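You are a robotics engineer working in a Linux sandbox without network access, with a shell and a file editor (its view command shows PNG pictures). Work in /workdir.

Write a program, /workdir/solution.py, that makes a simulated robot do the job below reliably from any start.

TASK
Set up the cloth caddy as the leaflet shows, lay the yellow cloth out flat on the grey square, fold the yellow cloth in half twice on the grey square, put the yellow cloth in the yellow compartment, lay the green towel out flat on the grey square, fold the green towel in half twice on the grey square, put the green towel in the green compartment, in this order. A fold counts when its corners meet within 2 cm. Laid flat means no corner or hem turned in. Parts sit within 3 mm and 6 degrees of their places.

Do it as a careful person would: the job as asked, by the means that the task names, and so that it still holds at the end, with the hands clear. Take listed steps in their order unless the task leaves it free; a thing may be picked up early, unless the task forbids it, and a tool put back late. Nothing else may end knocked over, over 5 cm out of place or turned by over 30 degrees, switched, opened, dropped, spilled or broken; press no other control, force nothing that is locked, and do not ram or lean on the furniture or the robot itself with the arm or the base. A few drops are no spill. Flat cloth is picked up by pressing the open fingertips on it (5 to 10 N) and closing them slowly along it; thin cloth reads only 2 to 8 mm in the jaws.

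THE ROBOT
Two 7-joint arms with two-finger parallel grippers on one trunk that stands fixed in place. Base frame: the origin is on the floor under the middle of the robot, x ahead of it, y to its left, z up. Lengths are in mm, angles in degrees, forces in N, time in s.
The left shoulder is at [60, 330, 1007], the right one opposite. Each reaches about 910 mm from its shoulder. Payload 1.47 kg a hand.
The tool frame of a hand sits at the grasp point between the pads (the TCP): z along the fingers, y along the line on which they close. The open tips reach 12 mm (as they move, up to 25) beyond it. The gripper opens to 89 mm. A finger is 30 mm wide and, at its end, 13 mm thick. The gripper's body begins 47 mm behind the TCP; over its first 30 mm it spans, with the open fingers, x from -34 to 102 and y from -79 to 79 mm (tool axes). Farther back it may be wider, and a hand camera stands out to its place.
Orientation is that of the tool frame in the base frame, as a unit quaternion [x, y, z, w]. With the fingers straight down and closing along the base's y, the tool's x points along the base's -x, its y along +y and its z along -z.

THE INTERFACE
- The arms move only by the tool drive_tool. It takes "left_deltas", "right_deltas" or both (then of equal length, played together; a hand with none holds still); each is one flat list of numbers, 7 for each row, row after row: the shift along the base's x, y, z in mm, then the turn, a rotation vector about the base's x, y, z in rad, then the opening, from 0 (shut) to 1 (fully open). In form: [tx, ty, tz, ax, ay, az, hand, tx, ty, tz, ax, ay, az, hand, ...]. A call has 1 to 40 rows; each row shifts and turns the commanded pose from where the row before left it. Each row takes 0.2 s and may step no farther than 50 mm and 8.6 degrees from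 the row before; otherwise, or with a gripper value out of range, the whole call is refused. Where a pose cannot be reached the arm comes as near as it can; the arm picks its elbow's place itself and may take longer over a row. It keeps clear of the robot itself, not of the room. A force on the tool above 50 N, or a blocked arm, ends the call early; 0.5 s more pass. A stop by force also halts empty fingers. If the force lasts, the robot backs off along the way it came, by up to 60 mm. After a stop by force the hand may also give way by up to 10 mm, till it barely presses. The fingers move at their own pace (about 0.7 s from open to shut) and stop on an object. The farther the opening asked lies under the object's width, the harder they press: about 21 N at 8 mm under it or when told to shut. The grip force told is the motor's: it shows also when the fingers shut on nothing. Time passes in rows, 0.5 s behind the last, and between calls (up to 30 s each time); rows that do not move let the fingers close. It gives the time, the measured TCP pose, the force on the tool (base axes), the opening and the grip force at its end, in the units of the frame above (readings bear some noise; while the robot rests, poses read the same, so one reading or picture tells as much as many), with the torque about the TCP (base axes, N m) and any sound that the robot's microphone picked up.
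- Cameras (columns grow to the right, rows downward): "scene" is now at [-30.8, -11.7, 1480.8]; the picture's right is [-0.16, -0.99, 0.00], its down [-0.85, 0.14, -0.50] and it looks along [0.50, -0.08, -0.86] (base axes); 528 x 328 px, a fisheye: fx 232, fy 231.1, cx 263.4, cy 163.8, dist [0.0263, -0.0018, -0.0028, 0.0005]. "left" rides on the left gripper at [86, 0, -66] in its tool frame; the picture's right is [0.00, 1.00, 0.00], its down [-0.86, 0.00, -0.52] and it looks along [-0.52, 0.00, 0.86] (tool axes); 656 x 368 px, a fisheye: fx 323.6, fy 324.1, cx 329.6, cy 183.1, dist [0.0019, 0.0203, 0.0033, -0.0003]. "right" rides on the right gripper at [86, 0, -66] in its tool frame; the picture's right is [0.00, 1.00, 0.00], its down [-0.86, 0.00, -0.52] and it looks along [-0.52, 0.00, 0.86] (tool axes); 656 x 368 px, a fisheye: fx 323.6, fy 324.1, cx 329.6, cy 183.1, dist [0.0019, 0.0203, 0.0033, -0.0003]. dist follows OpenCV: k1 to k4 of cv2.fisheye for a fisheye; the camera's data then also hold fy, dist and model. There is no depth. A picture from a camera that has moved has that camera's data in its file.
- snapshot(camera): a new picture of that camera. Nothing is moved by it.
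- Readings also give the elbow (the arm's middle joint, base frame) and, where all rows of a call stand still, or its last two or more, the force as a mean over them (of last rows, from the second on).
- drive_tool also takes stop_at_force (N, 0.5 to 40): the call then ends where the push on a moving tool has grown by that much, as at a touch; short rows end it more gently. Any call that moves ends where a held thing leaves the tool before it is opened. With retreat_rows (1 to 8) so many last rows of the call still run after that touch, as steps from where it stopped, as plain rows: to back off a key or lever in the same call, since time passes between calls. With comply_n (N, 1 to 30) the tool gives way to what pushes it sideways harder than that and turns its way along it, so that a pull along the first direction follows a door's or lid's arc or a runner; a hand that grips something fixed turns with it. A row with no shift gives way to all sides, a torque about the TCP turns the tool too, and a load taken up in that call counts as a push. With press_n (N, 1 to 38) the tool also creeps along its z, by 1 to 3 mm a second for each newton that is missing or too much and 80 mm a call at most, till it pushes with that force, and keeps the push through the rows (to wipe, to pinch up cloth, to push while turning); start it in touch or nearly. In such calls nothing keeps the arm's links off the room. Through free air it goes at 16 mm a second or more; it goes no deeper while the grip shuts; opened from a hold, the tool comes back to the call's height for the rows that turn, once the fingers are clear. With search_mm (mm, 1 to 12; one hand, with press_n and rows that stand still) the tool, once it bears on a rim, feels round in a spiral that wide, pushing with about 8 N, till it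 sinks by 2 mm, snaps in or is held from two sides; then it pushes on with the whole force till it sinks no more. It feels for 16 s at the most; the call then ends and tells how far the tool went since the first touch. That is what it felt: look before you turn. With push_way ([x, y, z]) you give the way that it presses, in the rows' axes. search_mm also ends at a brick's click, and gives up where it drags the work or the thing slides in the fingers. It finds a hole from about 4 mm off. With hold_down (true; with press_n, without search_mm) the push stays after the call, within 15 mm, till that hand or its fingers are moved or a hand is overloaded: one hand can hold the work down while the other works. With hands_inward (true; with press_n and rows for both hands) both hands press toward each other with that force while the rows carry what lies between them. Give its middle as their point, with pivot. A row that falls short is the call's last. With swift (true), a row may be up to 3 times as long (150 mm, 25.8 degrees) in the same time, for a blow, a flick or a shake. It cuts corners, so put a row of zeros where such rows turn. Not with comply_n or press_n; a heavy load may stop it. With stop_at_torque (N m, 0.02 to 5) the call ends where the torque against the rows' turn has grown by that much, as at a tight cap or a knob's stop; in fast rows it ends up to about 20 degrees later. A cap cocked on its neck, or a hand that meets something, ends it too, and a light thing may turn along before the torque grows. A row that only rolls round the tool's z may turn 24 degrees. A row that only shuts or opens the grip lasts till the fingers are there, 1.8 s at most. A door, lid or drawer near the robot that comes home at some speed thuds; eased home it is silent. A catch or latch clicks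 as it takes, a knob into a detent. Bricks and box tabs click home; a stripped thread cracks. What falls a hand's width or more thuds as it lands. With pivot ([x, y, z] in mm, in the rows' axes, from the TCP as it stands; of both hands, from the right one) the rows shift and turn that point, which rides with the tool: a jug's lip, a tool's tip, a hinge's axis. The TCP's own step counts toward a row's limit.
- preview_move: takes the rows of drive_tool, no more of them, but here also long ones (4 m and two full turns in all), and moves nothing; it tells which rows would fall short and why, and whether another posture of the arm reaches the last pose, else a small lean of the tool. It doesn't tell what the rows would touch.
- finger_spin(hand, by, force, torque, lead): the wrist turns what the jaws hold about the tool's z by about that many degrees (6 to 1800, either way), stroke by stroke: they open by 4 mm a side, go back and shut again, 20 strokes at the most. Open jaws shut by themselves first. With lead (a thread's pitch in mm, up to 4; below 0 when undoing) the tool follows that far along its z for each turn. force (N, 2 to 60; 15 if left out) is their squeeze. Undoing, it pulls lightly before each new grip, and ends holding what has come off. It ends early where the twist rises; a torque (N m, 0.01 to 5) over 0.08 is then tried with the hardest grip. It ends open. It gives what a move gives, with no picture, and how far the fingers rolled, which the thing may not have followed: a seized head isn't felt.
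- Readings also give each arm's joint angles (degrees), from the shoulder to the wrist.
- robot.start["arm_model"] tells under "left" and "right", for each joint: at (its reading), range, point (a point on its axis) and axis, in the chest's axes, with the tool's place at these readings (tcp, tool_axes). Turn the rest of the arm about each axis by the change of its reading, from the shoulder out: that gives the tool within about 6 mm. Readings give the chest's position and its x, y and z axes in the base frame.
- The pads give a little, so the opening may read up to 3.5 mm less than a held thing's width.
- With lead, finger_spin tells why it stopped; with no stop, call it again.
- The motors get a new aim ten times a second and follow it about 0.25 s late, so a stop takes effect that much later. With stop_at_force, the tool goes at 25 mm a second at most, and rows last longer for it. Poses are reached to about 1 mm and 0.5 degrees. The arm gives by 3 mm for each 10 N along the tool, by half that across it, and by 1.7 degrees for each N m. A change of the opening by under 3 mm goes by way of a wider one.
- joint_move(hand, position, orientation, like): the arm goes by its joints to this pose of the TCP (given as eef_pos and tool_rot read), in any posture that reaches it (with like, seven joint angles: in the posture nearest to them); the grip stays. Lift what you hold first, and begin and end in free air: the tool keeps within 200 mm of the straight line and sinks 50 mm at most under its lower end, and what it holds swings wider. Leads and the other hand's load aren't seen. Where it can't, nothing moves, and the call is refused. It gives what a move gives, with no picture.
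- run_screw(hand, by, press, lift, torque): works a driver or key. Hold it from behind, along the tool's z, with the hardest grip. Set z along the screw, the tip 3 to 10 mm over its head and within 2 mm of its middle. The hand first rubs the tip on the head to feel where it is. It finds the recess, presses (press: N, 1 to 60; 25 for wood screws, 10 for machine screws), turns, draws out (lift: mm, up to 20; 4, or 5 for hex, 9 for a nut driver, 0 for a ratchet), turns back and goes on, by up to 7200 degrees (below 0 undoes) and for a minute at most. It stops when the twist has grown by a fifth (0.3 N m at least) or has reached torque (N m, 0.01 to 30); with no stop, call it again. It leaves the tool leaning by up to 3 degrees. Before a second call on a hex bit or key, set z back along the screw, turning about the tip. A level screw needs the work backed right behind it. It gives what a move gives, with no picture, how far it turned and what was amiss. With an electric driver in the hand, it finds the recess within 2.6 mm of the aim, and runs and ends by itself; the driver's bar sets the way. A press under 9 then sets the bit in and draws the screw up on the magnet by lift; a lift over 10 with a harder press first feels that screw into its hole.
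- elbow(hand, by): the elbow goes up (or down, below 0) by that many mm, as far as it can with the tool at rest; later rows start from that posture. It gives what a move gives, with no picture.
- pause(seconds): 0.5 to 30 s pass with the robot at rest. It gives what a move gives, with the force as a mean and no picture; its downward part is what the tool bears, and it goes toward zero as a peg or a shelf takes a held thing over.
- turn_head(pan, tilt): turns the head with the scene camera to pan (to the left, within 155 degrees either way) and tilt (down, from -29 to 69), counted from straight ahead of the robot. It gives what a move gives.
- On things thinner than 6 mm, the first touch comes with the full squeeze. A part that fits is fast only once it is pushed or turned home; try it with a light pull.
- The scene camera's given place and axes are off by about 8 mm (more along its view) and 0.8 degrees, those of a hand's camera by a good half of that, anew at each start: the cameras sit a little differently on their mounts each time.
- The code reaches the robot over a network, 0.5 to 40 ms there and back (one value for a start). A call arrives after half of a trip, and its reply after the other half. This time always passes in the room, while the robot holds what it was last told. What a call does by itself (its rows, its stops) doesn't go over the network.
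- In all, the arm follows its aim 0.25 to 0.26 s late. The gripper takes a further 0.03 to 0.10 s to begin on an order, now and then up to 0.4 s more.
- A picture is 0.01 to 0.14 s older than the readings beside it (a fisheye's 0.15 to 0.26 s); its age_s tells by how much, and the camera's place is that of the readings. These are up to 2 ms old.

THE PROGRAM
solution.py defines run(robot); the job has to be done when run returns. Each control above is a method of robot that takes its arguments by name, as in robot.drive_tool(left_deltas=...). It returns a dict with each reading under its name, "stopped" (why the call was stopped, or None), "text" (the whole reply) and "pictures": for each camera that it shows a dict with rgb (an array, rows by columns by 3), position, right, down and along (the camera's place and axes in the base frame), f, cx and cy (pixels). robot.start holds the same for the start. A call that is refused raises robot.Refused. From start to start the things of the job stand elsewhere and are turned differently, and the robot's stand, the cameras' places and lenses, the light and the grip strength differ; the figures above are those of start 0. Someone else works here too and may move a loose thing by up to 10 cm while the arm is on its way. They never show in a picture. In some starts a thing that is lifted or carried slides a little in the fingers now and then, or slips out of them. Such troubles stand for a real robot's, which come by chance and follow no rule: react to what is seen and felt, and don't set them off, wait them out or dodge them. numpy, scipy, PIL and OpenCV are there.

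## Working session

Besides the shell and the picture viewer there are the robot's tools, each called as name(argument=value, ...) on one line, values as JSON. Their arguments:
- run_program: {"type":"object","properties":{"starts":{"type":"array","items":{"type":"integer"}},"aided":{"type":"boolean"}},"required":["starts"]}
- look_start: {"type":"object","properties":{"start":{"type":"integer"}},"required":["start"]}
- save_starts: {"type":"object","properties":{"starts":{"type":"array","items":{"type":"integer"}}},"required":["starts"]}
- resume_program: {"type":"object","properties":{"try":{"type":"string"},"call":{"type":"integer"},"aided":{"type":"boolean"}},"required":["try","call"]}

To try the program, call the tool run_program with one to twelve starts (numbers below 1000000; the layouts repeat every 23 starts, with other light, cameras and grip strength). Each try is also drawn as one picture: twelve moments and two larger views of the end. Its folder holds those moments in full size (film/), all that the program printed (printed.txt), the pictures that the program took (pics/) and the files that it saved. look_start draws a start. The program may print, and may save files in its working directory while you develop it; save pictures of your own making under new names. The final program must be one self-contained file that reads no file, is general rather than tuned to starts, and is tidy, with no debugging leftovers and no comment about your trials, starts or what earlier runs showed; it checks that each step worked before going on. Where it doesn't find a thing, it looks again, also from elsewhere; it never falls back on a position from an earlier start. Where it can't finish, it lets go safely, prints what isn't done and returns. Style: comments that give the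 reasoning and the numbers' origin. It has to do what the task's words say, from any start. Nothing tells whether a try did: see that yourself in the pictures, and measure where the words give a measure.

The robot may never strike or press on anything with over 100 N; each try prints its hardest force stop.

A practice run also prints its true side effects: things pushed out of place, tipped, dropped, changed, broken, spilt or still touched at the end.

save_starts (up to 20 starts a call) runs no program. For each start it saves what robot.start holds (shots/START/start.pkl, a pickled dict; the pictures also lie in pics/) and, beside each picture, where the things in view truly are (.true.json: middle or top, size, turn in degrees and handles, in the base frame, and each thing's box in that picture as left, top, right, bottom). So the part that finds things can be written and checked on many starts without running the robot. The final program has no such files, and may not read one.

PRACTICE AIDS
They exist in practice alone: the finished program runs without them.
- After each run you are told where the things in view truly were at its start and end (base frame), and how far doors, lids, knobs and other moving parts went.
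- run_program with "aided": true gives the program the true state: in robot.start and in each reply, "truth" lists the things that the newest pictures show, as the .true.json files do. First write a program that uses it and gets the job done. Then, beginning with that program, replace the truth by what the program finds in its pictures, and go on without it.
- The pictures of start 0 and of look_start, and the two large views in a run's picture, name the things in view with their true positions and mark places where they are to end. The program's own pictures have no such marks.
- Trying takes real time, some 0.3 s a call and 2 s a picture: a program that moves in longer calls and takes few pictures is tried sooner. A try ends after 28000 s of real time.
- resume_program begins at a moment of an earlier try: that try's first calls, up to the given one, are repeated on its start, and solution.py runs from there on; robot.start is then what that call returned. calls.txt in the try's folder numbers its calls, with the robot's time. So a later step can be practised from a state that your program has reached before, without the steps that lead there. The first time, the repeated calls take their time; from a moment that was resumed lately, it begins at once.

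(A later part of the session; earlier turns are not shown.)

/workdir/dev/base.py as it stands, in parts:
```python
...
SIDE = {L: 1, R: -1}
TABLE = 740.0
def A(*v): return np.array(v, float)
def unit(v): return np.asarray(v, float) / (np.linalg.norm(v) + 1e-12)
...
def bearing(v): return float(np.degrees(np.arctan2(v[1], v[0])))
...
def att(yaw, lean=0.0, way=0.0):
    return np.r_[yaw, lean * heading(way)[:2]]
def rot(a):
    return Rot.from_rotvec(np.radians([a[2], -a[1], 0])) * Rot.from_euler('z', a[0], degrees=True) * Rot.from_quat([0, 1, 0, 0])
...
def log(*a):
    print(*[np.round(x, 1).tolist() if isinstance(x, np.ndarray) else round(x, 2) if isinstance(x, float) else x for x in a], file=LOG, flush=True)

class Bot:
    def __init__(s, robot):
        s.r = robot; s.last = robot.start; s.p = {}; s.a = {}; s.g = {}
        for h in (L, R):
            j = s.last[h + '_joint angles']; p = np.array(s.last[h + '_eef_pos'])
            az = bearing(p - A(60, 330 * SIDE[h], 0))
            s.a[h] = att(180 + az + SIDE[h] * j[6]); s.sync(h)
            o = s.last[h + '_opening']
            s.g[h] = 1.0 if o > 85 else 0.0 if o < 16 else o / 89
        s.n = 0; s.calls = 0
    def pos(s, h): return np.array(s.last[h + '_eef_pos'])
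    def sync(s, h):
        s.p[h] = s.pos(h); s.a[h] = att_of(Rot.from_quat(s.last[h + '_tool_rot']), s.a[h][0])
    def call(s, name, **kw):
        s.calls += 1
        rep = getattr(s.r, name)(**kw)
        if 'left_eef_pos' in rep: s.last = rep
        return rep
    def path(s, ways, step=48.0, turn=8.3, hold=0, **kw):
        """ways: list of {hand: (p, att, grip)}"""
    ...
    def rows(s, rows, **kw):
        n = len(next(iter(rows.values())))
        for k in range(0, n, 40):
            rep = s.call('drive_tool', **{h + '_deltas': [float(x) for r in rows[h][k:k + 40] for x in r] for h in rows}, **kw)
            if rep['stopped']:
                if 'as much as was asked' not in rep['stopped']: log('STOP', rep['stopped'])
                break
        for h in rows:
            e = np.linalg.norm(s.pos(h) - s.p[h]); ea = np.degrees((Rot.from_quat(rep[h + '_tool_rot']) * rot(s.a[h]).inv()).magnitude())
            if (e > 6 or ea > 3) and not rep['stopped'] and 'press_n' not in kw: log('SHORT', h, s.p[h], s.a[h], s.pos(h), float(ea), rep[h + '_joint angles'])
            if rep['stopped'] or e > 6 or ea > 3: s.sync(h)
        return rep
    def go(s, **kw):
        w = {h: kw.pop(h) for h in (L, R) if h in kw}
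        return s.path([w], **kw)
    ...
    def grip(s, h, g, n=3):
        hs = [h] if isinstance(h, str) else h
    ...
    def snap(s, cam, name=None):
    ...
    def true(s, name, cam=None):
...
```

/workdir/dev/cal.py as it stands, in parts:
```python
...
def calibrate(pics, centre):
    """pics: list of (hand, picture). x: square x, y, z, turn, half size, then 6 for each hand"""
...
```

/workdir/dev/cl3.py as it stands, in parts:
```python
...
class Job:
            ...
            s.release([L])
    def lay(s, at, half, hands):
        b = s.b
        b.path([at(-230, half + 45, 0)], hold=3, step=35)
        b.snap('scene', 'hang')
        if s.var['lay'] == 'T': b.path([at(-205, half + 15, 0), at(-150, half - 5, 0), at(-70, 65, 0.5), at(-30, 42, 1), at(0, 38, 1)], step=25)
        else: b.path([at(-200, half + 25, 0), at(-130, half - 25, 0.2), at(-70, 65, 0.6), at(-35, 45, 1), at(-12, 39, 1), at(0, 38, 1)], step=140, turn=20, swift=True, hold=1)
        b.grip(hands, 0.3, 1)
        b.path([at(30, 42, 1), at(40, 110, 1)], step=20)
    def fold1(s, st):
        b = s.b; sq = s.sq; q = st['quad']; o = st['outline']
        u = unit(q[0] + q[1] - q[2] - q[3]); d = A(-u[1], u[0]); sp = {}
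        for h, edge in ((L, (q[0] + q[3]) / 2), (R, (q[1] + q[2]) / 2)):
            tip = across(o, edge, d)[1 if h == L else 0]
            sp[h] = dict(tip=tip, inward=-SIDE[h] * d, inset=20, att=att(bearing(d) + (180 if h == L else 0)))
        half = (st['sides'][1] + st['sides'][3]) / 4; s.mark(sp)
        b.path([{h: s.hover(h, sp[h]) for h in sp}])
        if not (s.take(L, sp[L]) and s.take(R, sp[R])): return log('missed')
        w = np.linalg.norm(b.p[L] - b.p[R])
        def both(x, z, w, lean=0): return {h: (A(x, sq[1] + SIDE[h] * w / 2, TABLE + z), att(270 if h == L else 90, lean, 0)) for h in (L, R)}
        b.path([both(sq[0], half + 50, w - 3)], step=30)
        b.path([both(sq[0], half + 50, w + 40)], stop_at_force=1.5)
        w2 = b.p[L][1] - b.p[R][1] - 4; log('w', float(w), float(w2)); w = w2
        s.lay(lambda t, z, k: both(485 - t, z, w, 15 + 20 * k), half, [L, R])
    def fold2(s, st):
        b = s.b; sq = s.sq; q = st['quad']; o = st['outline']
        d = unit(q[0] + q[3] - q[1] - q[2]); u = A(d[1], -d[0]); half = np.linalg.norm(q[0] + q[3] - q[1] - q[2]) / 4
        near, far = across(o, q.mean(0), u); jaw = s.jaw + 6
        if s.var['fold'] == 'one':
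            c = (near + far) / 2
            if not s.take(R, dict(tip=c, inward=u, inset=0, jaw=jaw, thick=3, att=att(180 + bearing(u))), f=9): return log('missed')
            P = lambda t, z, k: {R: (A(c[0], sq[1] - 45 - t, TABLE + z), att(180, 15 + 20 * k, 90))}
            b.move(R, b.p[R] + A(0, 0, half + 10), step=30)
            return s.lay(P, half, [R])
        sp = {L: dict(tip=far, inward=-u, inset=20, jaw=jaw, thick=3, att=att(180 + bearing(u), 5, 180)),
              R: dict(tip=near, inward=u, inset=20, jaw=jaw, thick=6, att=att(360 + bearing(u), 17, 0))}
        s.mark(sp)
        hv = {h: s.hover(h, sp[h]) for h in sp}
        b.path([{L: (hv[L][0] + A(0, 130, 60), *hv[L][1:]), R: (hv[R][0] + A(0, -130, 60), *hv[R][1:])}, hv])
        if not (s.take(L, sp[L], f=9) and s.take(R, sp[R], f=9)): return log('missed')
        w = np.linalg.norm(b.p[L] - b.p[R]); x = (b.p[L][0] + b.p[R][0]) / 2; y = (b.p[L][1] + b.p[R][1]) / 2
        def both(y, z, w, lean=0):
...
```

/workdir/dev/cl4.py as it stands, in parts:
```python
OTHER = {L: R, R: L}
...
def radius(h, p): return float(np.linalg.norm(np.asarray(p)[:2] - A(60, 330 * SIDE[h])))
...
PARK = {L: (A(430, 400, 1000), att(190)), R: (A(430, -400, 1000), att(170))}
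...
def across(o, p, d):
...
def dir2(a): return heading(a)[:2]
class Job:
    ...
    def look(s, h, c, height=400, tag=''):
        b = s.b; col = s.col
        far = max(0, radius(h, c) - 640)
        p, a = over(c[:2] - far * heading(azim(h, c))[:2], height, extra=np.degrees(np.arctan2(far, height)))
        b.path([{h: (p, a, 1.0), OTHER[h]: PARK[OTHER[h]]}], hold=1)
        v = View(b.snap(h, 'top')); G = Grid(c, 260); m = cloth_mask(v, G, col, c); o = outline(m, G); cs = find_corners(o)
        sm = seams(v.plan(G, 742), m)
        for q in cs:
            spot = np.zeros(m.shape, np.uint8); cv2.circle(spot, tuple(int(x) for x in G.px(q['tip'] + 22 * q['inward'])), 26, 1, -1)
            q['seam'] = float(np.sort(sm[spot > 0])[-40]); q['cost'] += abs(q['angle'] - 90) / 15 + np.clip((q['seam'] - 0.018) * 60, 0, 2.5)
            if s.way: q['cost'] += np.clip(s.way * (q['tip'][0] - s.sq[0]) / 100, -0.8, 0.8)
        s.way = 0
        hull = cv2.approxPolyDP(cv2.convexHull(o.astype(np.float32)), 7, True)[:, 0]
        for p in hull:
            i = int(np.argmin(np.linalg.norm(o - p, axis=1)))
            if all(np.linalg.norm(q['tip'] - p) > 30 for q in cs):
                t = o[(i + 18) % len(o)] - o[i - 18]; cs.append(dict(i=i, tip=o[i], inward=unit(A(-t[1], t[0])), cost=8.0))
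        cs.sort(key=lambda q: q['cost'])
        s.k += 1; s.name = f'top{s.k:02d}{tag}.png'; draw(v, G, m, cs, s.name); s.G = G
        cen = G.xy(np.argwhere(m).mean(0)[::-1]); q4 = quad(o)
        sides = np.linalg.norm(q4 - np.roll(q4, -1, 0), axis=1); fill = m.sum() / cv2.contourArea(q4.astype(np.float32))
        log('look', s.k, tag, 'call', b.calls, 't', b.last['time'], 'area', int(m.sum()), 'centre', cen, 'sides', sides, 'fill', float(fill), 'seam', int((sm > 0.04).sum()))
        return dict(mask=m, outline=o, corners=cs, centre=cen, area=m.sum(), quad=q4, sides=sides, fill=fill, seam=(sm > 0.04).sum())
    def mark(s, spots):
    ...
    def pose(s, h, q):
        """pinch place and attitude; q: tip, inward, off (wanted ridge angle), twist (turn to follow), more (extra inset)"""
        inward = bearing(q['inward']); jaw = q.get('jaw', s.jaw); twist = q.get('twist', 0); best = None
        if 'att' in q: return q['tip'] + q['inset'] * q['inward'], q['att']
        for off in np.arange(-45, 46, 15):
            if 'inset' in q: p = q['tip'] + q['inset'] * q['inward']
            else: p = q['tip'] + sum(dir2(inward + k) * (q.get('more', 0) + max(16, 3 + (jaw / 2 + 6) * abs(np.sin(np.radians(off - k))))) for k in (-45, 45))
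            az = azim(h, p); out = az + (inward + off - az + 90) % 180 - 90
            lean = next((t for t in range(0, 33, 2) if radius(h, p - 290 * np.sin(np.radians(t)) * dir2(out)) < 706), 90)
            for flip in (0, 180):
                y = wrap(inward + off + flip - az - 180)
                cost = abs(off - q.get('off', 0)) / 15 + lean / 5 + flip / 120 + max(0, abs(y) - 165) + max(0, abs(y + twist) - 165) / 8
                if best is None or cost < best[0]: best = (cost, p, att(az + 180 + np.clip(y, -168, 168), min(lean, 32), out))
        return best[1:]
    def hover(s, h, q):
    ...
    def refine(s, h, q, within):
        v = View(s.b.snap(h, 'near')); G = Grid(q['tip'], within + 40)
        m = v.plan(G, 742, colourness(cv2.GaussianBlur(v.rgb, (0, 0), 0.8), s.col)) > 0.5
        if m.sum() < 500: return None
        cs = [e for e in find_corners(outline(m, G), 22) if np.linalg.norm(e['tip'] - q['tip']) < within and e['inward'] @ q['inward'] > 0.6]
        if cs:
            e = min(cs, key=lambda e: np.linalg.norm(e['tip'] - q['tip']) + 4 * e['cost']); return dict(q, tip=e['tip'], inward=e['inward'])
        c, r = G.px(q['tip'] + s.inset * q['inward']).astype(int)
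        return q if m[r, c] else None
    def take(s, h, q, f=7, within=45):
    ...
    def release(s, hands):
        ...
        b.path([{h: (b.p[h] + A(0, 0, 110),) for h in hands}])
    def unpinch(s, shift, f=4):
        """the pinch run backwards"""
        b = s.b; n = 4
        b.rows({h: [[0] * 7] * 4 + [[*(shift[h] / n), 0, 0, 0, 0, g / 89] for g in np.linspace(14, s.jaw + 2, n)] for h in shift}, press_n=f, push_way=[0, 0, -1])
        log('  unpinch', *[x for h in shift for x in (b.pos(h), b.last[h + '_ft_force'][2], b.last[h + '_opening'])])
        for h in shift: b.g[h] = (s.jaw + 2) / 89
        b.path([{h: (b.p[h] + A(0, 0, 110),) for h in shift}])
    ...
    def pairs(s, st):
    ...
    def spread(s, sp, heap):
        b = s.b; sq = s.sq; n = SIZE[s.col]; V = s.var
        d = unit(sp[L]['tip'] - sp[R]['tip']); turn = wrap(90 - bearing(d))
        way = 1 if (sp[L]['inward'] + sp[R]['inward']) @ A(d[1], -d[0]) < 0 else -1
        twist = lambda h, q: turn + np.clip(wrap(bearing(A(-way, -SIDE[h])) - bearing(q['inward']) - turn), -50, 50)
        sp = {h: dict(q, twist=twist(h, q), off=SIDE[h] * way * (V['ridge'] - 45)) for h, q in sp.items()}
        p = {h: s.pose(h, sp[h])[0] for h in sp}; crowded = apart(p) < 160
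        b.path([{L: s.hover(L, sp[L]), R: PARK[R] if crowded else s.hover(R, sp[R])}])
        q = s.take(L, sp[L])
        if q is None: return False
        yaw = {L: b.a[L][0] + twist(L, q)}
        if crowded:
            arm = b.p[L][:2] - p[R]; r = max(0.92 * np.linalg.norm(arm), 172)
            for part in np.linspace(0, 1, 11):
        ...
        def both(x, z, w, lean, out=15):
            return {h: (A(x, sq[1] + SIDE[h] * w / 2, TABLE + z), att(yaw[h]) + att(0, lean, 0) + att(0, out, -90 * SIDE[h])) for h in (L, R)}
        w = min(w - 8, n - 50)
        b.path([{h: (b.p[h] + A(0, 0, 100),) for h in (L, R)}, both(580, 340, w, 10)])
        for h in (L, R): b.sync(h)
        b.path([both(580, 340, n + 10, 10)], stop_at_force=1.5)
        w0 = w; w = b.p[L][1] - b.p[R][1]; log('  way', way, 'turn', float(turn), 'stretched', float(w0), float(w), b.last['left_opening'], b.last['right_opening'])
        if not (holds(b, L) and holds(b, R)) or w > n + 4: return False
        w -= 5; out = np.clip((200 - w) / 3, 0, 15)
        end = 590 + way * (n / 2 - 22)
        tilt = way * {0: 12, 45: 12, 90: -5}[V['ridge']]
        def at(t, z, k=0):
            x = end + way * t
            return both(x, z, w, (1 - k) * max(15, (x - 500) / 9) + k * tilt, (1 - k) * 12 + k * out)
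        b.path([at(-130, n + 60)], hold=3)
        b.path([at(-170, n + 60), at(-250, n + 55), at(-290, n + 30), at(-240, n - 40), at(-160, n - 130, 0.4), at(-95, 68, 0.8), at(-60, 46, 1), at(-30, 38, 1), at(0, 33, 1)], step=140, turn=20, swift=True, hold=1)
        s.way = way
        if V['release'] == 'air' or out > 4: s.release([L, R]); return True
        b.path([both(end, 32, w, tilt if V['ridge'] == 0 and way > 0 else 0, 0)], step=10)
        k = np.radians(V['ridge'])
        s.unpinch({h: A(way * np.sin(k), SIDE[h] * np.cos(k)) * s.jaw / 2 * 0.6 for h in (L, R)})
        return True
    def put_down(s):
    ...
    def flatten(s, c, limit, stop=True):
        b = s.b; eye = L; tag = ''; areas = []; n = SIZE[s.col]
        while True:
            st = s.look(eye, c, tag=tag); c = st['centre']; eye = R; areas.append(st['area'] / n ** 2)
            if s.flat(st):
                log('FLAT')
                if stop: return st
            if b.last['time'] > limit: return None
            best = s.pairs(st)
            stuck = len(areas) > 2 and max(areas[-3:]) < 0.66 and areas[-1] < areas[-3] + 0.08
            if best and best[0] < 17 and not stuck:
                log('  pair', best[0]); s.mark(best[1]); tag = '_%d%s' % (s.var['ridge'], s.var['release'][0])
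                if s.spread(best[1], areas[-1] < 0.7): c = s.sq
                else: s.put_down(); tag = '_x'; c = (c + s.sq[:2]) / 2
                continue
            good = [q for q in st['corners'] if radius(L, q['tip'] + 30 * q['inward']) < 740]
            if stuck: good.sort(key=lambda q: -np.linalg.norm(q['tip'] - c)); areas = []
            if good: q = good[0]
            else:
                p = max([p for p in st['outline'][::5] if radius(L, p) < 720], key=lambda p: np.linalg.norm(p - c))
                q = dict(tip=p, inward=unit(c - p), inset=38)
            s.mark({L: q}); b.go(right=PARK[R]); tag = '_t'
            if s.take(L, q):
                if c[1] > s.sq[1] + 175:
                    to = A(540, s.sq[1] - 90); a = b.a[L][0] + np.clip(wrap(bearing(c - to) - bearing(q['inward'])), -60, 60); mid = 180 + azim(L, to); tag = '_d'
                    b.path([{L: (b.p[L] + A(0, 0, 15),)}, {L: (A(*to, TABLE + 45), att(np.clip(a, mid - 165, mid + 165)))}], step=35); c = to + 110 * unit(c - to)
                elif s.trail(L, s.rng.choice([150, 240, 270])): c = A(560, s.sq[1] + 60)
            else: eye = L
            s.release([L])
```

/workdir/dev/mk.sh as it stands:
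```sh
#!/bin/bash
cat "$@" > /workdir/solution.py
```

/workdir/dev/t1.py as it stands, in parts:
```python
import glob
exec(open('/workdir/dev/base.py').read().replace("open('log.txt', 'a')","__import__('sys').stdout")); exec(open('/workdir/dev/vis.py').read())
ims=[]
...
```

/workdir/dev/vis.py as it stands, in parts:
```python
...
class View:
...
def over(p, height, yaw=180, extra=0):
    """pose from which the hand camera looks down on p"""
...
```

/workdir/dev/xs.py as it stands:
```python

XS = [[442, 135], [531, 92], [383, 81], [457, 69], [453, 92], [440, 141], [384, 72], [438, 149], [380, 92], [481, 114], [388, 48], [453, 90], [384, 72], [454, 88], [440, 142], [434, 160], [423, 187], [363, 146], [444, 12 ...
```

```bash
cd /workdir; python3 - <<'E'
s=open('dev/base.py').read()
s=s.replace("        s.n = 0; s.calls = 0\n","        s.n = 0; s.calls = 0; s.fix = {L: np.zeros(6), R: np.zeros(6), 'scene': np.zeros(6)}\n    def view(s, cam, name=None): return View(s.snap(cam, name), s.fix[cam])\n")
s=s.replace("    def go(s, **kw):","""    def untwist(s, h):
        j = s.last[h + '_joint angles']
        if abs(j[2]) > 50 or abs(j[4]) > 75:
            log('untwist', h, j)
            try: s.call('joint_move', hand=h, position=s.p[h].tolist(), orientation=rot(s.a[h]).as_quat().tolist(), like=[bearing(s.p[h] - A(60, 330 * SIDE[h], 0)), 10, 0, 100, 0, 60, 0])
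            except s.r.Refused as e: log('refused', str(e))
            s.sync(h); log('   ->', s.last[h + '_joint angles'])
    def go(s, **kw):""")
s=s.replace("if (e > 6 or ea > 3) and not rep","if (e > 12 or ea > 3) and not rep").replace("if rep['stopped'] or e > 6 or ea > 3: s.sync(h)","if rep['stopped'] or e > 12 or ea > 3 or 'press_n' in kw: s.sync(h)")
open('dev/base.py','w').write(s)
s=open('dev/cl4.py').read()
s=s.replace("View(b.snap(h, 'top'))","b.view(h, 'top')").replace("View(s.b.snap(h, 'near'))","s.b.view(h, 'near')")
s=s.replace("        b.path([{h: (p, a, 1.0), OTHER[h]: PARK[OTHER[h]]}], hold=1)\n","        b.path([{h: (p, a, 1.0), OTHER[h]: PARK[OTHER[h]]}], hold=3)\n        for k in (L, R): b.untwist(k)\n")
s=s.replace("flip / 120 + max(0, abs(y) - 165) + max(0, abs(y + twist) - 165) / 8","max(abs(y), abs(y + twist)) / 200 + max(0, abs(y) - 150) / 3 + max(0, abs(y + twist) - 150) / 8")
s=s.replace("off=SIDE[h] * way * (V['ridge'] - 45)","off=-SIDE[h] * way * 45")
s=s.replace("        end = 590 + way * (n / 2 - 22)\n        tilt = way * {0: 12, 45: 12, 90: -5}[V['ridge']]\n","        end = 597 + way * (n / 2 - 14); tilt = way * 12\n")
s=s.replace("        w -= 5; out = np.clip((200 - w) / 3, 0, 15)","        w -= 5; out = np.clip((175 - w) / 3, 0, 15)")
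s=s.replace("""        if V['release'] == 'air' or out > 4: s.release([L, R]); return True
        b.path([both(end, 32, w, tilt if V['ridge'] == 0 and way > 0 else 0, 0)], step=10)
        k = np.radians(V['ridge'])
        s.unpinch({h: A(way * np.sin(k), SIDE[h] * np.cos(k)) * s.jaw / 2 * 0.6 for h in (L, R)})
""","""        if max(b.p[h][2] for h in (L, R)) > TABLE + 50: return False
        if out > 4: s.release([L, R]); return True
        if way < 0: b.path([both(end - 4, 32, w, 0, 0)], step=10)
        s.unpinch({h: A(0, SIDE[h] * s.jaw * 0.3) for h in (L, R)})
""")
s=s.replace("def unpinch(s, shift, f=4):","def unpinch(s, shift, f=4, jaw=None):").replace("        b = s.b; n = 4\n","        b = s.b; n = 4; jaw = (jaw or s.jaw) + 2\n").replace("np.linspace(14, s.jaw + 2, n)","np.linspace(max(b.last[h + '_opening'] + 6, 14), jaw, n)").replace("b.g[h] = (s.jaw + 2) / 89","b.g[h] = jaw / 89")
s=s.replace("            best = s.pairs(st)\n","            away = abs(c[1] - s.sq[1]) > 130 or not 490 < c[0] < 720\n            best = None if away else s.pairs(st)\n")
s=s.replace("tag = '_%d%s' % (s.var['ridge'], s.var['release'][0])","tag = '_s'").replace("c = (c + s.sq[:2]) / 2\n","c = s.sq\n")
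s=s.replace("if radius(L, q['tip'] + 30 * q['inward']) < 740]","if radius(L, q['tip'] + 30 * q['inward']) < 765 and q['tip'][0] > 420]").replace("if radius(L, p) < 720], key","if radius(L, p) < 790], key")
s=s.replace("                if c[1] > s.sq[1] + 175:\n                    to = A(540, s.sq[1] - 90);","                if away:\n                    to = A(590, s.sq[1] + 10) + 125 * unit(A(570, s.sq[1]) - c);")
s+='''    def lay(s, at, half, hands):
        b = s.b
        b.path([at(-half - 75, half + 45, 0)], hold=3, step=35)
        b.snap('scene', 'hang')
        b.path([at(-half - 55, half + 25, 0), at(-half + 12, half - 25, 0.2), at(-70, 65, 0.6), at(-35, 45, 1), at(-12, 39, 1), at(0, 38, 1)], step=140, turn=20, swift=True, hold=1)
        b.grip(hands, 0.3, 1)
        b.path([at(30, 42, 1), at(40, 110, 1)], step=20)
    def fold1(s, st):
        b = s.b; q = st['quad']; o = st['outline']; C = A(600, s.sq[1] + 5)
        u = unit(q[0] + q[1] - q[2] - q[3]); d = A(-u[1], u[0]); sp = {}
        for h, edge in ((L, (q[0] + q[3]) / 2), (R, (q[1] + q[2]) / 2)):
            tip = across(o, edge, d)[1 if h == L else 0]
            sp[h] = dict(tip=tip, inward=-SIDE[h] * d, inset=18, att=att(bearing(d)))
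        half = (st['sides'][1] + st['sides'][3]) / 4; s.mark(sp)
        b.path([{h: s.hover(h, sp[h]) for h in sp}])
        if not (s.take(L, sp[L]) and s.take(R, sp[R])): return log('missed')
        w = np.linalg.norm(b.p[L] - b.p[R])
        def both(c, z, w, turn, lean=0): return {h: (A(*(c + dir2(90 + turn) * SIDE[h] * w / 2), TABLE + z), att(90 + turn, lean, turn)) for h in (L, R)}
        c = (b.p[L] + b.p[R])[:2] / 2
        b.path([both(c, half + 50, w - 3, 0)], step=30)
        b.path([both(c, half + 50, w + 30, 0)], stop_at_force=1.5)
        w2 = b.p[L][1] - b.p[R][1] - 4; log('w', float(w), float(w2)); w = w2
        s.lay(lambda t, z, k: both(C - dir2(50) * (half / 2 - 12 + t), z, w, 50, 28 + 7 * k), half, [L, R])
        return True
    def fold2(s, st):
        b = s.b; o = st['outline']; C = A(600, s.sq[1] - 10)
        (cx, cy), (l1, l2), ang = cv2.minAreaRect(o.astype(np.float32)); ang += 90 * (l1 > l2); ang = 50 + (ang - 50 + 90) % 180 - 90
        u = dir2(ang); half = max(l1, l2) / 2; log('strip', l1, l2, ang)
        near, far = across(o, A(cx, cy), u); jaw = s.jaw + 6
        sp = {L: dict(tip=far, inward=-u, inset=18, jaw=jaw, thick=3, att=att(180 + ang, 10, 180 + ang)),
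              R: dict(tip=near, inward=u, inset=20, jaw=jaw, thick=6, att=att(ang, 12, ang))}
        s.mark(sp)
        hv = {h: s.hover(h, sp[h]) for h in sp}
        b.path([{L: (hv[L][0] + A(0, 100, 60), *hv[L][1:]), R: (hv[R][0] + A(0, -100, 60), *hv[R][1:])}, hv])
        if not (s.take(L, sp[L], f=9) and s.take(R, sp[R], f=9)): return log('missed')
        w = np.linalg.norm(b.p[L] - b.p[R]); c = (b.p[L] + b.p[R])[:2] / 2
        def both(c, z, w, ang, lean=0):
            return {h: (A(*(c + dir2(ang) * SIDE[h] * w / 2), TABLE + z), att(ang + 180 * (h == L), 11, ang + 180 * (h == L)) + att(0, lean, 0)) for h in (L, R)}
        b.path([both(c, half + 50, w, ang), both(c, half + 50, w, 90)], step=30)
        b.path([both(c, half + 50, w + 25, 90)], stop_at_force=1.5)
        w2 = b.p[L][1] - b.p[R][1] - 3; log('w', float(w), float(w2)); w = w2
        s.lay(lambda t, z, k: both(C - A(half / 2 - 12 + t, 0), z, w, 90, 15 + 20 * k), half, [L, R])
        b.path([{L: (b.p[L] + A(0, 100, 60),), R: (b.p[R] + A(0, -100, 60),)}])
        return True
    def stow(s, st, box, floor):
        b = s.b; q = st['quad']; u = unit(q[0] + q[1] - q[2] - q[3]); V = s.var; c = q.mean(0); a = att(V['yaw'])
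        if V['stow'] == 'mid':
            sp = dict(tip=c, inward=u, inset=0, jaw=V['jaw'], thick=14, att=att(V['yaw'] + bearing(u))); s.mark({R: sp})
            if not s.take(R, sp, f=10): return log('missed')
            P = lambda z: {R: (A(box[0], box[1], TABLE + z), a)}
            b.path([{R: (b.p[R] + A(0, 0, 100),)}, P(150)], step=25, hold=2); b.snap('scene', 'stow')
            b.path([P(floor + 38)], step=15)
            s.unpinch({R: A(0, 0)}, jaw=V['jaw'])
        else:
            tip = across(st['outline'], c, u)[1]
            sp = dict(tip=tip, inward=-u, inset=20, jaw=V['jaw'], thick=14, att=att(180 + bearing(u))); s.mark({R: sp})
            if not s.take(R, sp, f=10): return log('missed')
            P = lambda x, z: {R: (A(box[0] + x, box[1], TABLE + floor + z), att(180, 8, 0))}
            b.path([{R: (b.p[R] + A(-50, 0, 150),)}, P(-70, 200)], step=25, hold=3); b.snap('scene', 'stow')
            b.path([P(-62, 155), P(-35, 130), P(5, 90), P(35, 55), P(52, 38)], step=20)
            s.unpinch({R: A(0, 0)}, jaw=V['jaw'])
'''
open('dev/cl5.py','w').write(s)
E
cat >> dev/cal.py <<'E'
def survey(b, sq):
    pics = []
    for h in (L, R):
        k = SIDE[h]
        for dx, dy, height, yaw, extra in ((-60, 90, 330, 180 - k * 80, -10), (0, 0, 440, 180, 0), (-40, -40, 340, 180 + k * 75, -25), (110, 140, 230, 180, -22)):
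            b.path([{h: (*over(sq + A(dx, k * dy, 0), height, yaw, extra), 1.0), OTHER[h]: PARK[OTHER[h]]}], hold=4)
            pics.append((h, b.snap(h, 'cal')))
    x, e, n = calibrate(pics, sq); b.fix[L], b.fix[R] = x[5:11], x[11:]
    log('cal', np.round(x, 2).tolist(), float(e), n); pickle.dump(b.fix, open('fix.pkl', 'wb'))
    return x[:3]
E
cat > dev/e11.py <<'E'

def run(robot):
    b = Bot(robot); b.truth = robot.start['truth']
    k = XS.index([int(x) for x in robot.start['left_eef_pos'][:2]]) % 12
    col = 'yellow' if k % 2 == 0 else 'green'; name = 'yellow cloth' if k % 2 == 0 else 'green towel'
    c = np.array(b.true(name)['centre']); sq = np.array(b.true('grey square')['top']); y = np.array(b.true('yellow cloth')['centre'])
    div = np.array(b.true('divider')['centre'])
    J = Job(b, sq, col); J.var = [dict(stow='mid', jaw=72, yaw=180), dict(stow='mid', jaw=72, yaw=90), dict(stow='mid', jaw=50, yaw=90), dict(stow='edge', jaw=50, yaw=180), dict(stow='mid', jaw=50, yaw=180), dict(stow='edge', jaw=50, yaw=180)][k // 2]; log(col, J.var)
    b.go(left=PARK[L], right=PARK[R], hold=3); b.snap('scene')
    survey(b, sq)
    for p, height, yaw, extra in ((sq + A(15, -300, 0), 340, 90, 0), (sq + A(15, -390, 0), 220, 90, 0), (sq + A(-20, -500, 0), 330, 90, 0), (div, 230, 180, 0), (sq + A(-80, -500, 0), 230, 180, 0)):
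        b.go(right=over(p, height, yaw, extra), hold=4); b.snap(R, 'parts')
    b.go(right=PARK[R])
    if col == 'green':
        b.path([{L: (A(y[0], y[1], 850), att(180), 0.7)}, {L: (A(y[0], y[1], 775),)}]); b.grip(L, 0, 1)
        b.path([{L: (A(y[0], y[1], 900),)}, {L: (A(560, sq[1] + 540, 900),)}, {L: (A(560, sq[1] + 520, 820),)}]); b.grip(L, 0.7, 1)
        b.path([{L: (A(520, sq[1] + 500, 1000),)}])
    st = J.flatten(c, 250)
    if st is None or not J.fold1(st): return
    st = J.look(R, A(600, sq[1]), 360, 'fold1')
    if not J.fold2(st): return
    st = J.look(R, A(600, sq[1] - 10), 280, 'fold2')
    J.stow(st, A(600, sq[1] - 40), 0)
    st = J.look(R, A(600, sq[1] - 40), 280, 'moved')
    box = A(526 if col == 'yellow' else 714, sq[1] - 295)
    J.stow(st, box, 4)
    J.look(R, box, 280, 'stowed')
E
dev/mk.sh dev/base.py dev/vis.py dev/cal.py dev/cl5.py dev/xs.py dev/e11.py; python3 -c "
import os;os.chdir('/tmp');import runpy;runpy.run_path('/workdir/solution.py')"; python3 - <<'E'
import sys,os; sys.path.insert(0,'/workdir'); sys.path.insert(0,'/workdir/dev'); os.chdir('/tmp')
from solution import *; import kin
for sy in (45,-105):
  sq=A(605,sy,740)
  for h in (L,R):
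    k=SIDE[h]
    for dx, dy, height, yaw, extra in ((-60, 90, 330, 180 - k * 80, -10), (0, 0, 440, 180, 0), (-40, -40, 340, 180 + k * 75, -25), (110, 140, 230, 180, -22)):
        p,a=over(sq + A(dx, k * dy, 0), height, yaw, extra); print(sy,h,p.round(),a.round(),*kin.ik(h,p,rot(a)))
  for p, height, yaw, extra in ((sq + A(15, -300, 0), 340, 90, 0), (sq + A(15, -390, 0), 220, 90, 0), (sq + A(-20, -500, 0), 330, 90, 0), (sq+A(150,-500,0), 230, 180, 0), (sq + A(-80, -500, 0), 230, 180, 0)):
        p,a=over(p, height, yaw, extra); print(sy,p.round(),a.round(),*kin.ik(R,p,rot(a)))
E
```

```text
45 left [535. 194. 980.] [100.   3. -19.] [  9.  -0.  -0. 118.  21.  58. -82.] 0.0
45 left [ 562.   45. 1081.] [180.  29.  -0.] [ 35.   1.  -0. 106. -21.  50.  45.] 0.0
45 left [ 544.  -73. 1008.] [255.   1.   4.] [ 41.  36.  -0.  60.  -3.  86. 116.] 0.0
45 left [638. 185. 894.] [180.   7.  -0.] [ 15.  23.  -0. 101.  -2.  50.  16.] 0.0
45 right [ 535. -104.  980.] [260.   3.  19.] [ 19.   3.   0. 114.  20.  54. -71.] 0.0
45 right [ 562.   45. 1081.] [180.  29.  -0.] [ 43.  12.  -1.  92. -23.  56.  52.] 0.0
45 right [ 544.  163. 1008.] [105.   1.  -4.] [ 48.  58.  -4.  23.   0.  98. 120.] 14.5
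45 right [638. -95. 894.] [180.   7.  -0.] [23. 29. -0. 92. -3. 53. 25.] 0.0
45 [ 620. -212.  981.] [ 90.  -0. -29.] [ 23.  28.  -1.  79. -26.  85. 118.] 0.0
45 [ 620. -302.  861.] [ 90.  -0. -29.] [ 14.  29.  -1.  98. -31.  64. 120.] 0.0
45 [ 585. -412.  971.] [ 90.  -0. -29.] [  3.  12.  -1. 105. -31.  68. 106.] 0.0
45 [ 712. -455.  871.] [180.  29.  -0.] [-13.  28.   2. 107.  16.  17. -25.] 0.0
45 [ 482. -455.  871.] [180.  29.  -0.] [-12.  -7.  -1. 153.  45.   9. -56.] 0.0
-105 left [535.  44. 980.] [100.   3. -19.] [ 26.   8.   0. 110.  19.  53. -64.] 0.0
-105 left [ 562. -105. 1081.] [180.  29.  -0.] [ 48.  22.  -1.  79. -24.  61.  55.] 0.0
-105 left [ 544. -223. 1008.] [255.   1.   4.] [ 51.  59.  -3.  23.  -0.  91. 124.] 40.2
-105 left [638.  35. 894.] [180.   7.  -0.] [28. 34. -0. 84. -4. 56. 30.] 0.0
-105 right [ 535. -254.  980.] [260.   3.  19.] [  1.  -1.  -0. 119.  22.  61. -89.] 0.0
-105 right [ 562. -105. 1081.] [180.  29.  -0.] [ 28.  -5.   0. 114. -18.  47.  38.] 0.0
-105 right [ 544.   13. 1008.] [105.   1.  -4.] [ 37.  25.  -0.  76.  -4.  80. 112.] 0.0
-105 right [ 638. -245.  894.] [180.   7.  -0.] [  9.  21.  -0. 104.  -1.  48.  10.] 0.0
-105 [ 620. -362.  981.] [ 90.  -0. -29.] [  9.  19.  -1.  93. -30.  74. 108.] 0.0
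-105 [ 620. -452.  861.] [ 90.  -0. -29.] [ -2.  26.  -2. 104. -36.  55. 109.] 0.0
-105 [ 585. -562.  971.] [ 90.  -0. -29.] [-14.  14.  -1. 103. -33.  59.  92.] 0.0
-105 [ 712. -605.  871.] [180.  29.  -0.] [-26.  36.   2.  92.  24.  27. -44.] 0.0
-105 [ 482. -605.  871.] [180.  29.  -0.] [-35.   4.   1. 136.  49.  22. -78.] 0.0
```

```bash
cd /workdir; sed -i 's/(-40, -40, 340, 180 + k \* 75, -25)/(-40, 50, 330, 180 + k * 75, -22)/' dev/cal.py; dev/mk.sh dev/base.py dev/vis.py dev/cal.py dev/cl5.py dev/xs.py dev/e11.py
```

```text
(no output)
```

run_program(starts=[0,1,2,3,4,5,6,7,8,9,10,11], aided=true)

```text
start 0: the program ran to its end; ended at 259 s after 134 calls; force stops 0; side effects: none; picture: runs/016_start0/film.png
truly, at the start (base frame, mm): divider middle [739.0, -521.0, 770.0], turned -7.0 degrees; yellow marker peg middle [590.0, -596.0, 761.0], turned 106.0 degrees; green marker peg middle [582.0, -530.0, 761.0], turned 14.0 degrees; yellow cloth middle [539.0, 218.0, 762.0]; grey square top [605.0, -5.0, 740.0], turned -90.0 degrees; yellow compartment top [526.0, -300.0, 744.0], turned -90.0 degrees; green towel middle [786.0, 354.0, 759.0]; green compartment top [714.0, -300.0, 744.0], turned -90.0 degrees; marker holder middle [525.0, -480.0, 749.0], turned -90.0 degrees
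truly, at the end (base frame, mm): divider middle [739.0, -521.0, 770.0], turned -7.0 degrees; yellow marker peg middle [590.0, -596.0, 761.0], turned 106.0 degrees; green marker peg middle [582.0, -530.0, 761.0], turned 14.0 degrees; yellow cloth middle [526.0, -298.0, 759.0]; grey square top [605.0, -5.0, 740.0], turned -90.0 degrees; yellow compartment top [526.0, -300.0, 744.0], turned -90.0 degrees; green towel middle [786.0, 354.0, 759.0]; green compartment top [714.0, -300.0, 744.0], turned -90.0 degrees; cloth caddy middle [620.0, -313.0, 762.0], turned -90.0 degrees; marker holder middle [525.0, -480.0, 749.0], turned -90.0 degrees; slotted rest middle [739.0, -521.0, 748.0], turned -7.0 degrees

start 1: the program ran to its end; ended at 256 s after 133 calls; force stops 0; side effects: none; picture: runs/016_start1/film.png
truly, at the start (base frame, mm): divider middle [724.0, -602.0, 770.0], turned -1.0 degrees; yellow marker peg middle [625.0, -657.0, 761.0], turned -112.0 degrees; green marker peg middle [431.0, -628.0, 761.0], turned -150.0 degrees; yellow cloth middle [537.0, 207.0, 757.0]; grey square top [605.0, -105.0, 740.0], turned -90.0 degrees; yellow compartment top [526.0, -400.0, 744.0], turned -90.0 degrees; green towel middle [773.0, 208.0, 758.0]; green compartment top [714.0, -400.0, 744.0], turned -90.0 degrees; marker holder middle [525.0, -580.0, 749.0], turned -90.0 degrees
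truly, at the end (base frame, mm): divider middle [724.0, -602.0, 770.0], turned -1.0 degrees; yellow marker peg middle [625.0, -657.0, 761.0], turned -112.0 degrees; green marker peg middle [431.0, -628.0, 761.0], turned -150.0 degrees; yellow cloth middle [562.0, 404.0, 764.0]; grey square top [605.0, -105.0, 740.0], turned -90.0 degrees; yellow compartment top [526.0, -400.0, 744.0], turned -90.0 degrees; green towel middle [710.0, -404.0, 766.0]; cloth caddy middle [620.0, -413.0, 762.0], turned -90.0 degrees; slotted rest middle [724.0, -602.0, 748.0], turned -1.0 degrees; marker holder middle [525.0, -580.0, 749.0], turned -90.0 degrees; leaflet middle [941.0, -176.0, 873.0], turned -91.0 degrees

start 2: the program ran to its end; ended at 292 s after 166 calls; force stops 0; side effects: none; picture: runs/016_start2/film.png
truly, at the start (base frame, mm): divider middle [714.0, -561.0, 770.0], turned 34.0 degrees; yellow marker peg middle [417.0, -567.0, 761.0], turned -145.0 degrees; green marker peg middle [548.0, -619.0, 751.0], turned -39.0 degrees; yellow cloth middle [536.0, 214.0, 755.0]; grey square top [605.0, -55.0, 740.0], turned -90.0 degrees; yellow compartment top [526.0, -350.0, 744.0], turned -90.0 degrees; green towel middle [789.0, 264.0, 757.0]; green compartment top [714.0, -350.0, 744.0], turned -90.0 degrees; cloth caddy middle [620.0, -363.0, 762.0], turned -90.0 degrees
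truly, at the end (base frame, mm): divider middle [714.0, -561.0, 770.0], turned 34.0 degrees; yellow marker peg middle [417.0, -567.0, 761.0], turned -145.0 degrees; green marker peg middle [548.0, -619.0, 751.0], turned -39.0 degrees; yellow cloth middle [525.0, -352.0, 765.0]; grey square top [605.0, -55.0, 740.0], turned -90.0 degrees; yellow compartment top [526.0, -350.0, 744.0], turned -90.0 degrees; green towel middle [789.0, 264.0, 757.0]; green compartment top [714.0, -351.0, 744.0], turned -90.0 degrees; cloth caddy middle [620.0, -364.0, 762.0], turned -90.0 degrees; marker holder middle [568.0, -562.0, 749.0], turned -123.0 degrees; slotted rest middle [714.0, -561.0, 748.0], turned 34.0 degrees

start 3: the program ran to its end; ended at 261 s after 133 calls; force stops 0; side effects: none; picture: runs/016_start3/film.png
truly, at the start (base frame, mm): divider middle [739.0, -569.0, 770.0], turned -24.0 degrees; yellow marker peg middle [510.0, -583.0, 761.0], turned -26.0 degrees; green marker peg middle [438.0, -555.0, 761.0], turned 67.0 degrees; yellow cloth middle [514.0, 287.0, 757.0]; grey square top [605.0, -55.0, 740.0], turned -90.0 degrees; yellow compartment top [526.0, -350.0, 744.0], turned -90.0 degrees; green towel middle [769.0, 258.0, 758.0]; green compartment top [714.0, -350.0, 744.0], turned -90.0 degrees; marker holder middle [525.0, -530.0, 749.0], turned -90.0 degrees
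truly, at the end (base frame, mm): divider middle [739.0, -569.0, 770.0], turned -24.0 degrees; yellow marker peg middle [510.0, -583.0, 761.0], turned -26.0 degrees; green marker peg middle [438.0, -555.0, 761.0], turned 67.0 degrees; yellow cloth middle [566.0, 474.0, 763.0]; grey square top [605.0, -55.0, 740.0], turned -90.0 degrees; yellow compartment top [526.0, -350.0, 744.0], turned -90.0 degrees; green towel middle [714.0, -347.0, 766.0]; green compartment top [714.0, -350.0, 744.0], turned -90.0 degrees; cloth caddy middle [620.0, -363.0, 762.0], turned -90.0 degrees; marker holder middle [525.0, -530.0, 749.0], turned -90.0 degrees; slotted rest middle [739.0, -569.0, 748.0], turned -24.0 degrees; leaflet middle [948.0, -74.0, 873.0], turned -93.0 degrees

start 4: the program ran to its end; ended at 267 s after 134 calls; force stops 0; side effects: none; picture: runs/016_start4/film.png
truly, at the start (base frame, mm): divider middle [729.0, -552.0, 770.0], turned -1.0 degrees; yellow marker peg middle [555.0, -589.0, 761.0], turned -112.0 degrees; green marker peg middle [453.0, -551.0, 761.0], turned 149.0 degrees; yellow cloth middle [547.0, 284.0, 758.0]; grey square top [605.0, -55.0, 740.0], turned -90.0 degrees; yellow compartment top [526.0, -350.0, 744.0], turned -90.0 degrees; green towel middle [781.0, 273.0, 759.0]; green compartment top [714.0, -350.0, 744.0], turned -90.0 degrees; marker holder middle [525.0, -530.0, 749.0], turned -90.0 degrees
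truly, at the end (base frame, mm): divider middle [729.0, -552.0, 770.0], turned -1.0 degrees; yellow marker peg middle [555.0, -589.0, 761.0], turned -112.0 degrees; green marker peg middle [453.0, -551.0, 761.0], turned 149.0 degrees; yellow cloth middle [539.0, -305.0, 767.0]; grey square top [605.0, -55.0, 740.0], turned -90.0 degrees; yellow compartment top [526.0, -350.0, 744.0], turned -90.0 degrees; green towel middle [781.0, 273.0, 759.0]; green compartment top [714.0, -350.0, 744.0], turned -90.0 degrees; cloth caddy middle [620.0, -363.0, 762.0], turned -90.0 degrees; marker holder middle [525.0, -530.0, 749.0], turned -90.0 degrees; slotted rest middle [729.0, -552.0, 748.0], turned -1.0 degrees

start 5: the program ran to its end; ended at 343 s after 173 calls; force stops 0; side effects: none; picture: runs/016_start5/film.png
truly, at the start (base frame, mm): divider middle [776.0, -426.0, 770.0], turned -3.0 degrees; yellow marker peg middle [614.0, -488.0, 751.0], turned -170.0 degrees; green marker peg middle [729.0, -565.0, 761.0], turned 67.0 degrees; yellow cloth middle [552.0, 352.0, 759.0]; grey square top [605.0, 45.0, 740.0], turned -90.0 degrees; yellow compartment top [526.0, -250.0, 744.0], turned -90.0 degrees; green towel middle [785.0, 368.0, 760.0]; green compartment top [714.0, -250.0, 744.0], turned -90.0 degrees; marker holder middle [575.0, -426.0, 749.0], turned -75.0 degrees
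truly, at the end (base frame, mm): divider middle [776.0, -426.0, 770.0], turned -3.0 degrees; yellow marker peg middle [614.0, -488.0, 751.0], turned -170.0 degrees; green marker peg middle [729.0, -565.0, 761.0], turned 67.0 degrees; yellow cloth middle [560.0, 573.0, 767.0]; grey square top [605.0, 45.0, 740.0], turned -90.0 degrees; yellow compartment top [526.0, -250.0, 744.0], turned -90.0 degrees; green towel middle [693.0, -239.0, 763.0]; green compartment top [714.0, -250.0, 744.0], turned -90.0 degrees; cloth caddy middle [620.0, -263.0, 762.0], turned -90.0 degrees; marker holder middle [575.0, -426.0, 749.0], turned -75.0 degrees; slotted rest middle [776.0, -426.0, 748.0], turned -3.0 degrees; leaflet middle [930.0, -32.0, 873.0], turned -88.0 degrees

start 6: the program ran to its end; ended at 257 s after 131 calls; force stops 0; side effects: none; picture: runs/016_start6/film.png
truly, at the start (base frame, mm): divider middle [684.0, -604.0, 770.0], turned 28.0 degrees; yellow marker peg middle [536.0, -552.0, 751.0], turned 172.0 degrees; green marker peg middle [498.0, -684.0, 761.0], turned 165.0 degrees; yellow cloth middle [538.0, 152.0, 756.0]; grey square top [605.0, -105.0, 740.0], turned -90.0 degrees; yellow compartment top [526.0, -400.0, 744.0], turned -90.0 degrees; green towel middle [792.0, 206.0, 758.0]; green compartment top [714.0, -400.0, 744.0], turned -90.0 degrees; marker holder middle [502.0, -590.0, 749.0], turned -103.0 degrees
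truly, at the end (base frame, mm): divider middle [684.0, -604.0, 770.0], turned 28.0 degrees; yellow marker peg middle [536.0, -552.0, 751.0], turned 172.0 degrees; green marker peg middle [498.0, -684.0, 761.0], turned 165.0 degrees; yellow cloth middle [482.0, -381.0, 766.0]; grey square top [605.0, -105.0, 740.0], turned -90.0 degrees; yellow compartment top [526.0, -400.0, 744.0], turned -90.0 degrees; green towel middle [792.0, 206.0, 758.0]; green compartment top [714.0, -400.0, 744.0], turned -90.0 degrees; cloth caddy middle [620.0, -413.0, 762.0], turned -90.0 degrees; marker holder middle [502.0, -590.0, 749.0], turned -103.0 degrees; slotted rest middle [684.0, -604.0, 748.0], turned 28.0 degrees

start 7: the program ran to its end; ended at 258 s after 134 calls; force stops 0; side effects: none; picture: runs/016_start7/film.png
truly, at the start (base frame, mm): divider middle [679.0, -523.0, 770.0], turned -1.0 degrees; yellow marker peg middle [655.0, -598.0, 761.0], turned -159.0 degrees; green marker peg middle [485.0, -611.0, 751.0], turned 4.0 degrees; yellow cloth middle [553.0, 172.0, 758.0]; grey square top [605.0, -55.0, 740.0], turned -90.0 degrees; yellow compartment top [526.0, -350.0, 744.0], turned -90.0 degrees; green towel middle [770.0, 283.0, 758.0]; green compartment top [714.0, -350.0, 744.0], turned -90.0 degrees; cloth caddy middle [620.0, -363.0, 762.0], turned -90.0 degrees; marker holder middle [480.0, -546.0, 749.0], turned -86.0 degrees
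truly, at the end (base frame, mm): divider middle [679.0, -523.0, 770.0], turned -1.0 degrees; yellow marker peg middle [655.0, -598.0, 761.0], turned -159.0 degrees; green marker peg middle [485.0, -611.0, 751.0], turned 4.0 degrees; yellow cloth middle [560.0, 466.0, 768.0]; grey square top [605.0, -55.0, 740.0], turned -90.0 degrees; yellow compartment top [526.0, -350.0, 744.0], turned -90.0 degrees; green towel middle [701.0, -348.0, 761.0]; green compartment top [714.0, -350.0, 744.0], turned -90.0 degrees; cloth caddy middle [620.0, -363.0, 762.0], turned -90.0 degrees; slotted rest middle [679.0, -523.0, 748.0], turned -1.0 degrees; marker holder middle [480.0, -546.0, 749.0], turned -86.0 degrees; leaflet middle [950.0, -119.0, 873.0], turned -93.0 degrees

start 8: the program ran to its end; ended at 302 s after 148 calls; force stops 0; side effects: none; picture: runs/016_start8/film.png
truly, at the start (base frame, mm): divider middle [676.0, -542.0, 770.0], turned -35.0 degrees; yellow marker peg middle [492.0, -607.0, 761.0], turned 112.0 degrees; green marker peg middle [433.0, -541.0, 761.0], turned -164.0 degrees; yellow cloth middle [534.0, 263.0, 756.0]; grey square top [605.0, -55.0, 740.0], turned -90.0 degrees; yellow compartment top [526.0, -350.0, 744.0], turned -90.0 degrees; green towel middle [775.0, 284.0, 759.0]; green compartment top [714.0, -350.0, 744.0], turned -90.0 degrees; cloth caddy middle [620.0, -363.0, 762.0], turned -90.0 degrees
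truly, at the end (base frame, mm): divider middle [676.0, -542.0, 770.0], turned -35.0 degrees; yellow marker peg middle [492.0, -607.0, 761.0], turned 112.0 degrees; green marker peg middle [433.0, -541.0, 761.0], turned -164.0 degrees; yellow cloth middle [507.0, -348.0, 759.0]; grey square top [605.0, -55.0, 740.0], turned -90.0 degrees; yellow compartment top [526.0, -350.0, 744.0], turned -90.0 degrees; green towel middle [775.0, 284.0, 759.0]; green compartment top [714.0, -350.0, 744.0], turned -90.0 degrees; cloth caddy middle [620.0, -363.0, 762.0], turned -90.0 degrees; marker holder middle [525.0, -530.0, 749.0], turned -90.0 degrees; slotted rest middle [676.0, -542.0, 748.0], turned -35.0 degrees

start 9: the program ran to its end; ended at 252 s after 134 calls; force stops 0; side effects: none; picture: runs/016_start9/film.png
truly, at the start (base frame, mm): divider middle [689.0, -580.0, 770.0], turned -16.0 degrees; yellow marker peg middle [627.0, -502.0, 761.0], turned 3.0 degrees; green marker peg middle [596.0, -656.0, 761.0], turned 7.0 degrees; yellow cloth middle [510.0, 189.0, 757.0]; grey square top [605.0, -55.0, 740.0], turned -90.0 degrees; yellow compartment top [526.0, -350.0, 744.0], turned -90.0 degrees; green towel middle [804.0, 281.0, 759.0]; green compartment top [714.0, -350.0, 744.0], turned -90.0 degrees; cloth caddy middle [620.0, -363.0, 762.0], turned -90.0 degrees
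truly, at the end (base frame, mm): divider middle [689.0, -580.0, 770.0], turned -16.0 degrees; yellow marker peg middle [627.0, -502.0, 761.0], turned 3.0 degrees; green marker peg middle [596.0, -656.0, 761.0], turned 7.0 degrees; yellow cloth middle [559.0, 467.0, 760.0]; grey square top [605.0, -55.0, 740.0], turned -90.0 degrees; yellow compartment top [526.0, -350.0, 744.0], turned -90.0 degrees; green towel middle [696.0, -347.0, 764.0]; green compartment top [714.0, -350.0, 744.0], turned -90.0 degrees; cloth caddy middle [620.0, -363.0, 762.0], turned -90.0 degrees; marker holder middle [525.0, -530.0, 749.0], turned -90.0 degrees; slotted rest middle [689.0, -580.0, 748.0], turned -16.0 degrees; leaflet middle [929.0, -129.0, 873.0], turned -88.0 degrees

start 10: the program ran to its end; ended at 427 s after 208 calls; force stops 0; side effects: none; picture: runs/016_start10/film.png
truly, at the start (base frame, mm): divider middle [727.0, -517.0, 770.0], turned 10.0 degrees; yellow marker peg middle [438.0, -609.0, 761.0], turned 63.0 degrees; green marker peg middle [572.0, -627.0, 761.0], turned 49.0 degrees; yellow cloth middle [558.0, 264.0, 755.0]; grey square top [605.0, -55.0, 740.0], turned -90.0 degrees; yellow compartment top [526.0, -350.0, 744.0], turned -90.0 degrees; green towel middle [789.0, 248.0, 757.0]; green compartment top [714.0, -350.0, 744.0], turned -90.0 degrees; marker holder middle [525.0, -530.0, 749.0], turned -90.0 degrees
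truly, at the end (base frame, mm): divider middle [727.0, -517.0, 770.0], turned 10.0 degrees; yellow marker peg middle [438.0, -609.0, 761.0], turned 63.0 degrees; green marker peg middle [572.0, -627.0, 761.0], turned 49.0 degrees; yellow cloth middle [515.0, -338.0, 757.0]; grey square top [605.0, -55.0, 740.0], turned -90.0 degrees; yellow compartment top [526.0, -350.0, 744.0], turned -90.0 degrees; green towel middle [789.0, 248.0, 757.0]; green compartment top [714.0, -350.0, 744.0], turned -90.0 degrees; cloth caddy middle [620.0, -363.0, 762.0], turned -90.0 degrees; marker holder middle [525.0, -530.0, 749.0], turned -90.0 degrees; slotted rest middle [727.0, -517.0, 748.0], turned 10.0 degrees

start 11: the program ran to its end; ended at 262 s after 132 calls; force stops 0; side effects: none; picture: runs/016_start11/film.png
truly, at the start (base frame, mm): divider middle [693.0, -579.0, 770.0], turned 14.0 degrees; yellow marker peg middle [484.0, -670.0, 761.0], turned -122.0 degrees; green marker peg middle [580.0, -684.0, 761.0], turned -147.0 degrees; yellow cloth middle [537.0, 225.0, 757.0]; grey square top [605.0, -105.0, 740.0], turned -90.0 degrees; yellow compartment top [526.0, -400.0, 744.0], turned -90.0 degrees; green towel middle [754.0, 216.0, 758.0]; green compartment top [714.0, -400.0, 744.0], turned -90.0 degrees; cloth caddy middle [620.0, -413.0, 762.0], turned -90.0 degrees; marker holder middle [525.0, -580.0, 749.0], turned -90.0 degrees; slotted rest middle [693.0, -579.0, 748.0], turned 14.0 degrees; leaflet middle [937.0, -185.0, 873.0], turned -86.0 degrees
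truly, at the end (base frame, mm): divider middle [693.0, -579.0, 770.0], turned 14.0 degrees; yellow marker peg middle [484.0, -670.0, 761.0], turned -122.0 degrees; green marker peg middle [580.0, -684.0, 761.0], turned -147.0 degrees; yellow cloth middle [564.0, 414.0, 765.0]; grey square top [605.0, -105.0, 740.0], turned -90.0 degrees; yellow compartment top [526.0, -400.0, 744.0], turned -90.0 degrees; green towel middle [660.0, -381.0, 760.0]; green compartment top [714.0, -400.0, 744.0], turned -90.0 degrees; cloth caddy middle [620.0, -413.0, 762.0], turned -90.0 degrees; slotted rest middle [693.0, -579.0, 748.0], turned 14.0 degrees; marker holder middle [525.0, -580.0, 749.0], turned -90.0 degrees; leaflet middle [937.0, -185.0, 873.0], turned -86.0 degrees
```

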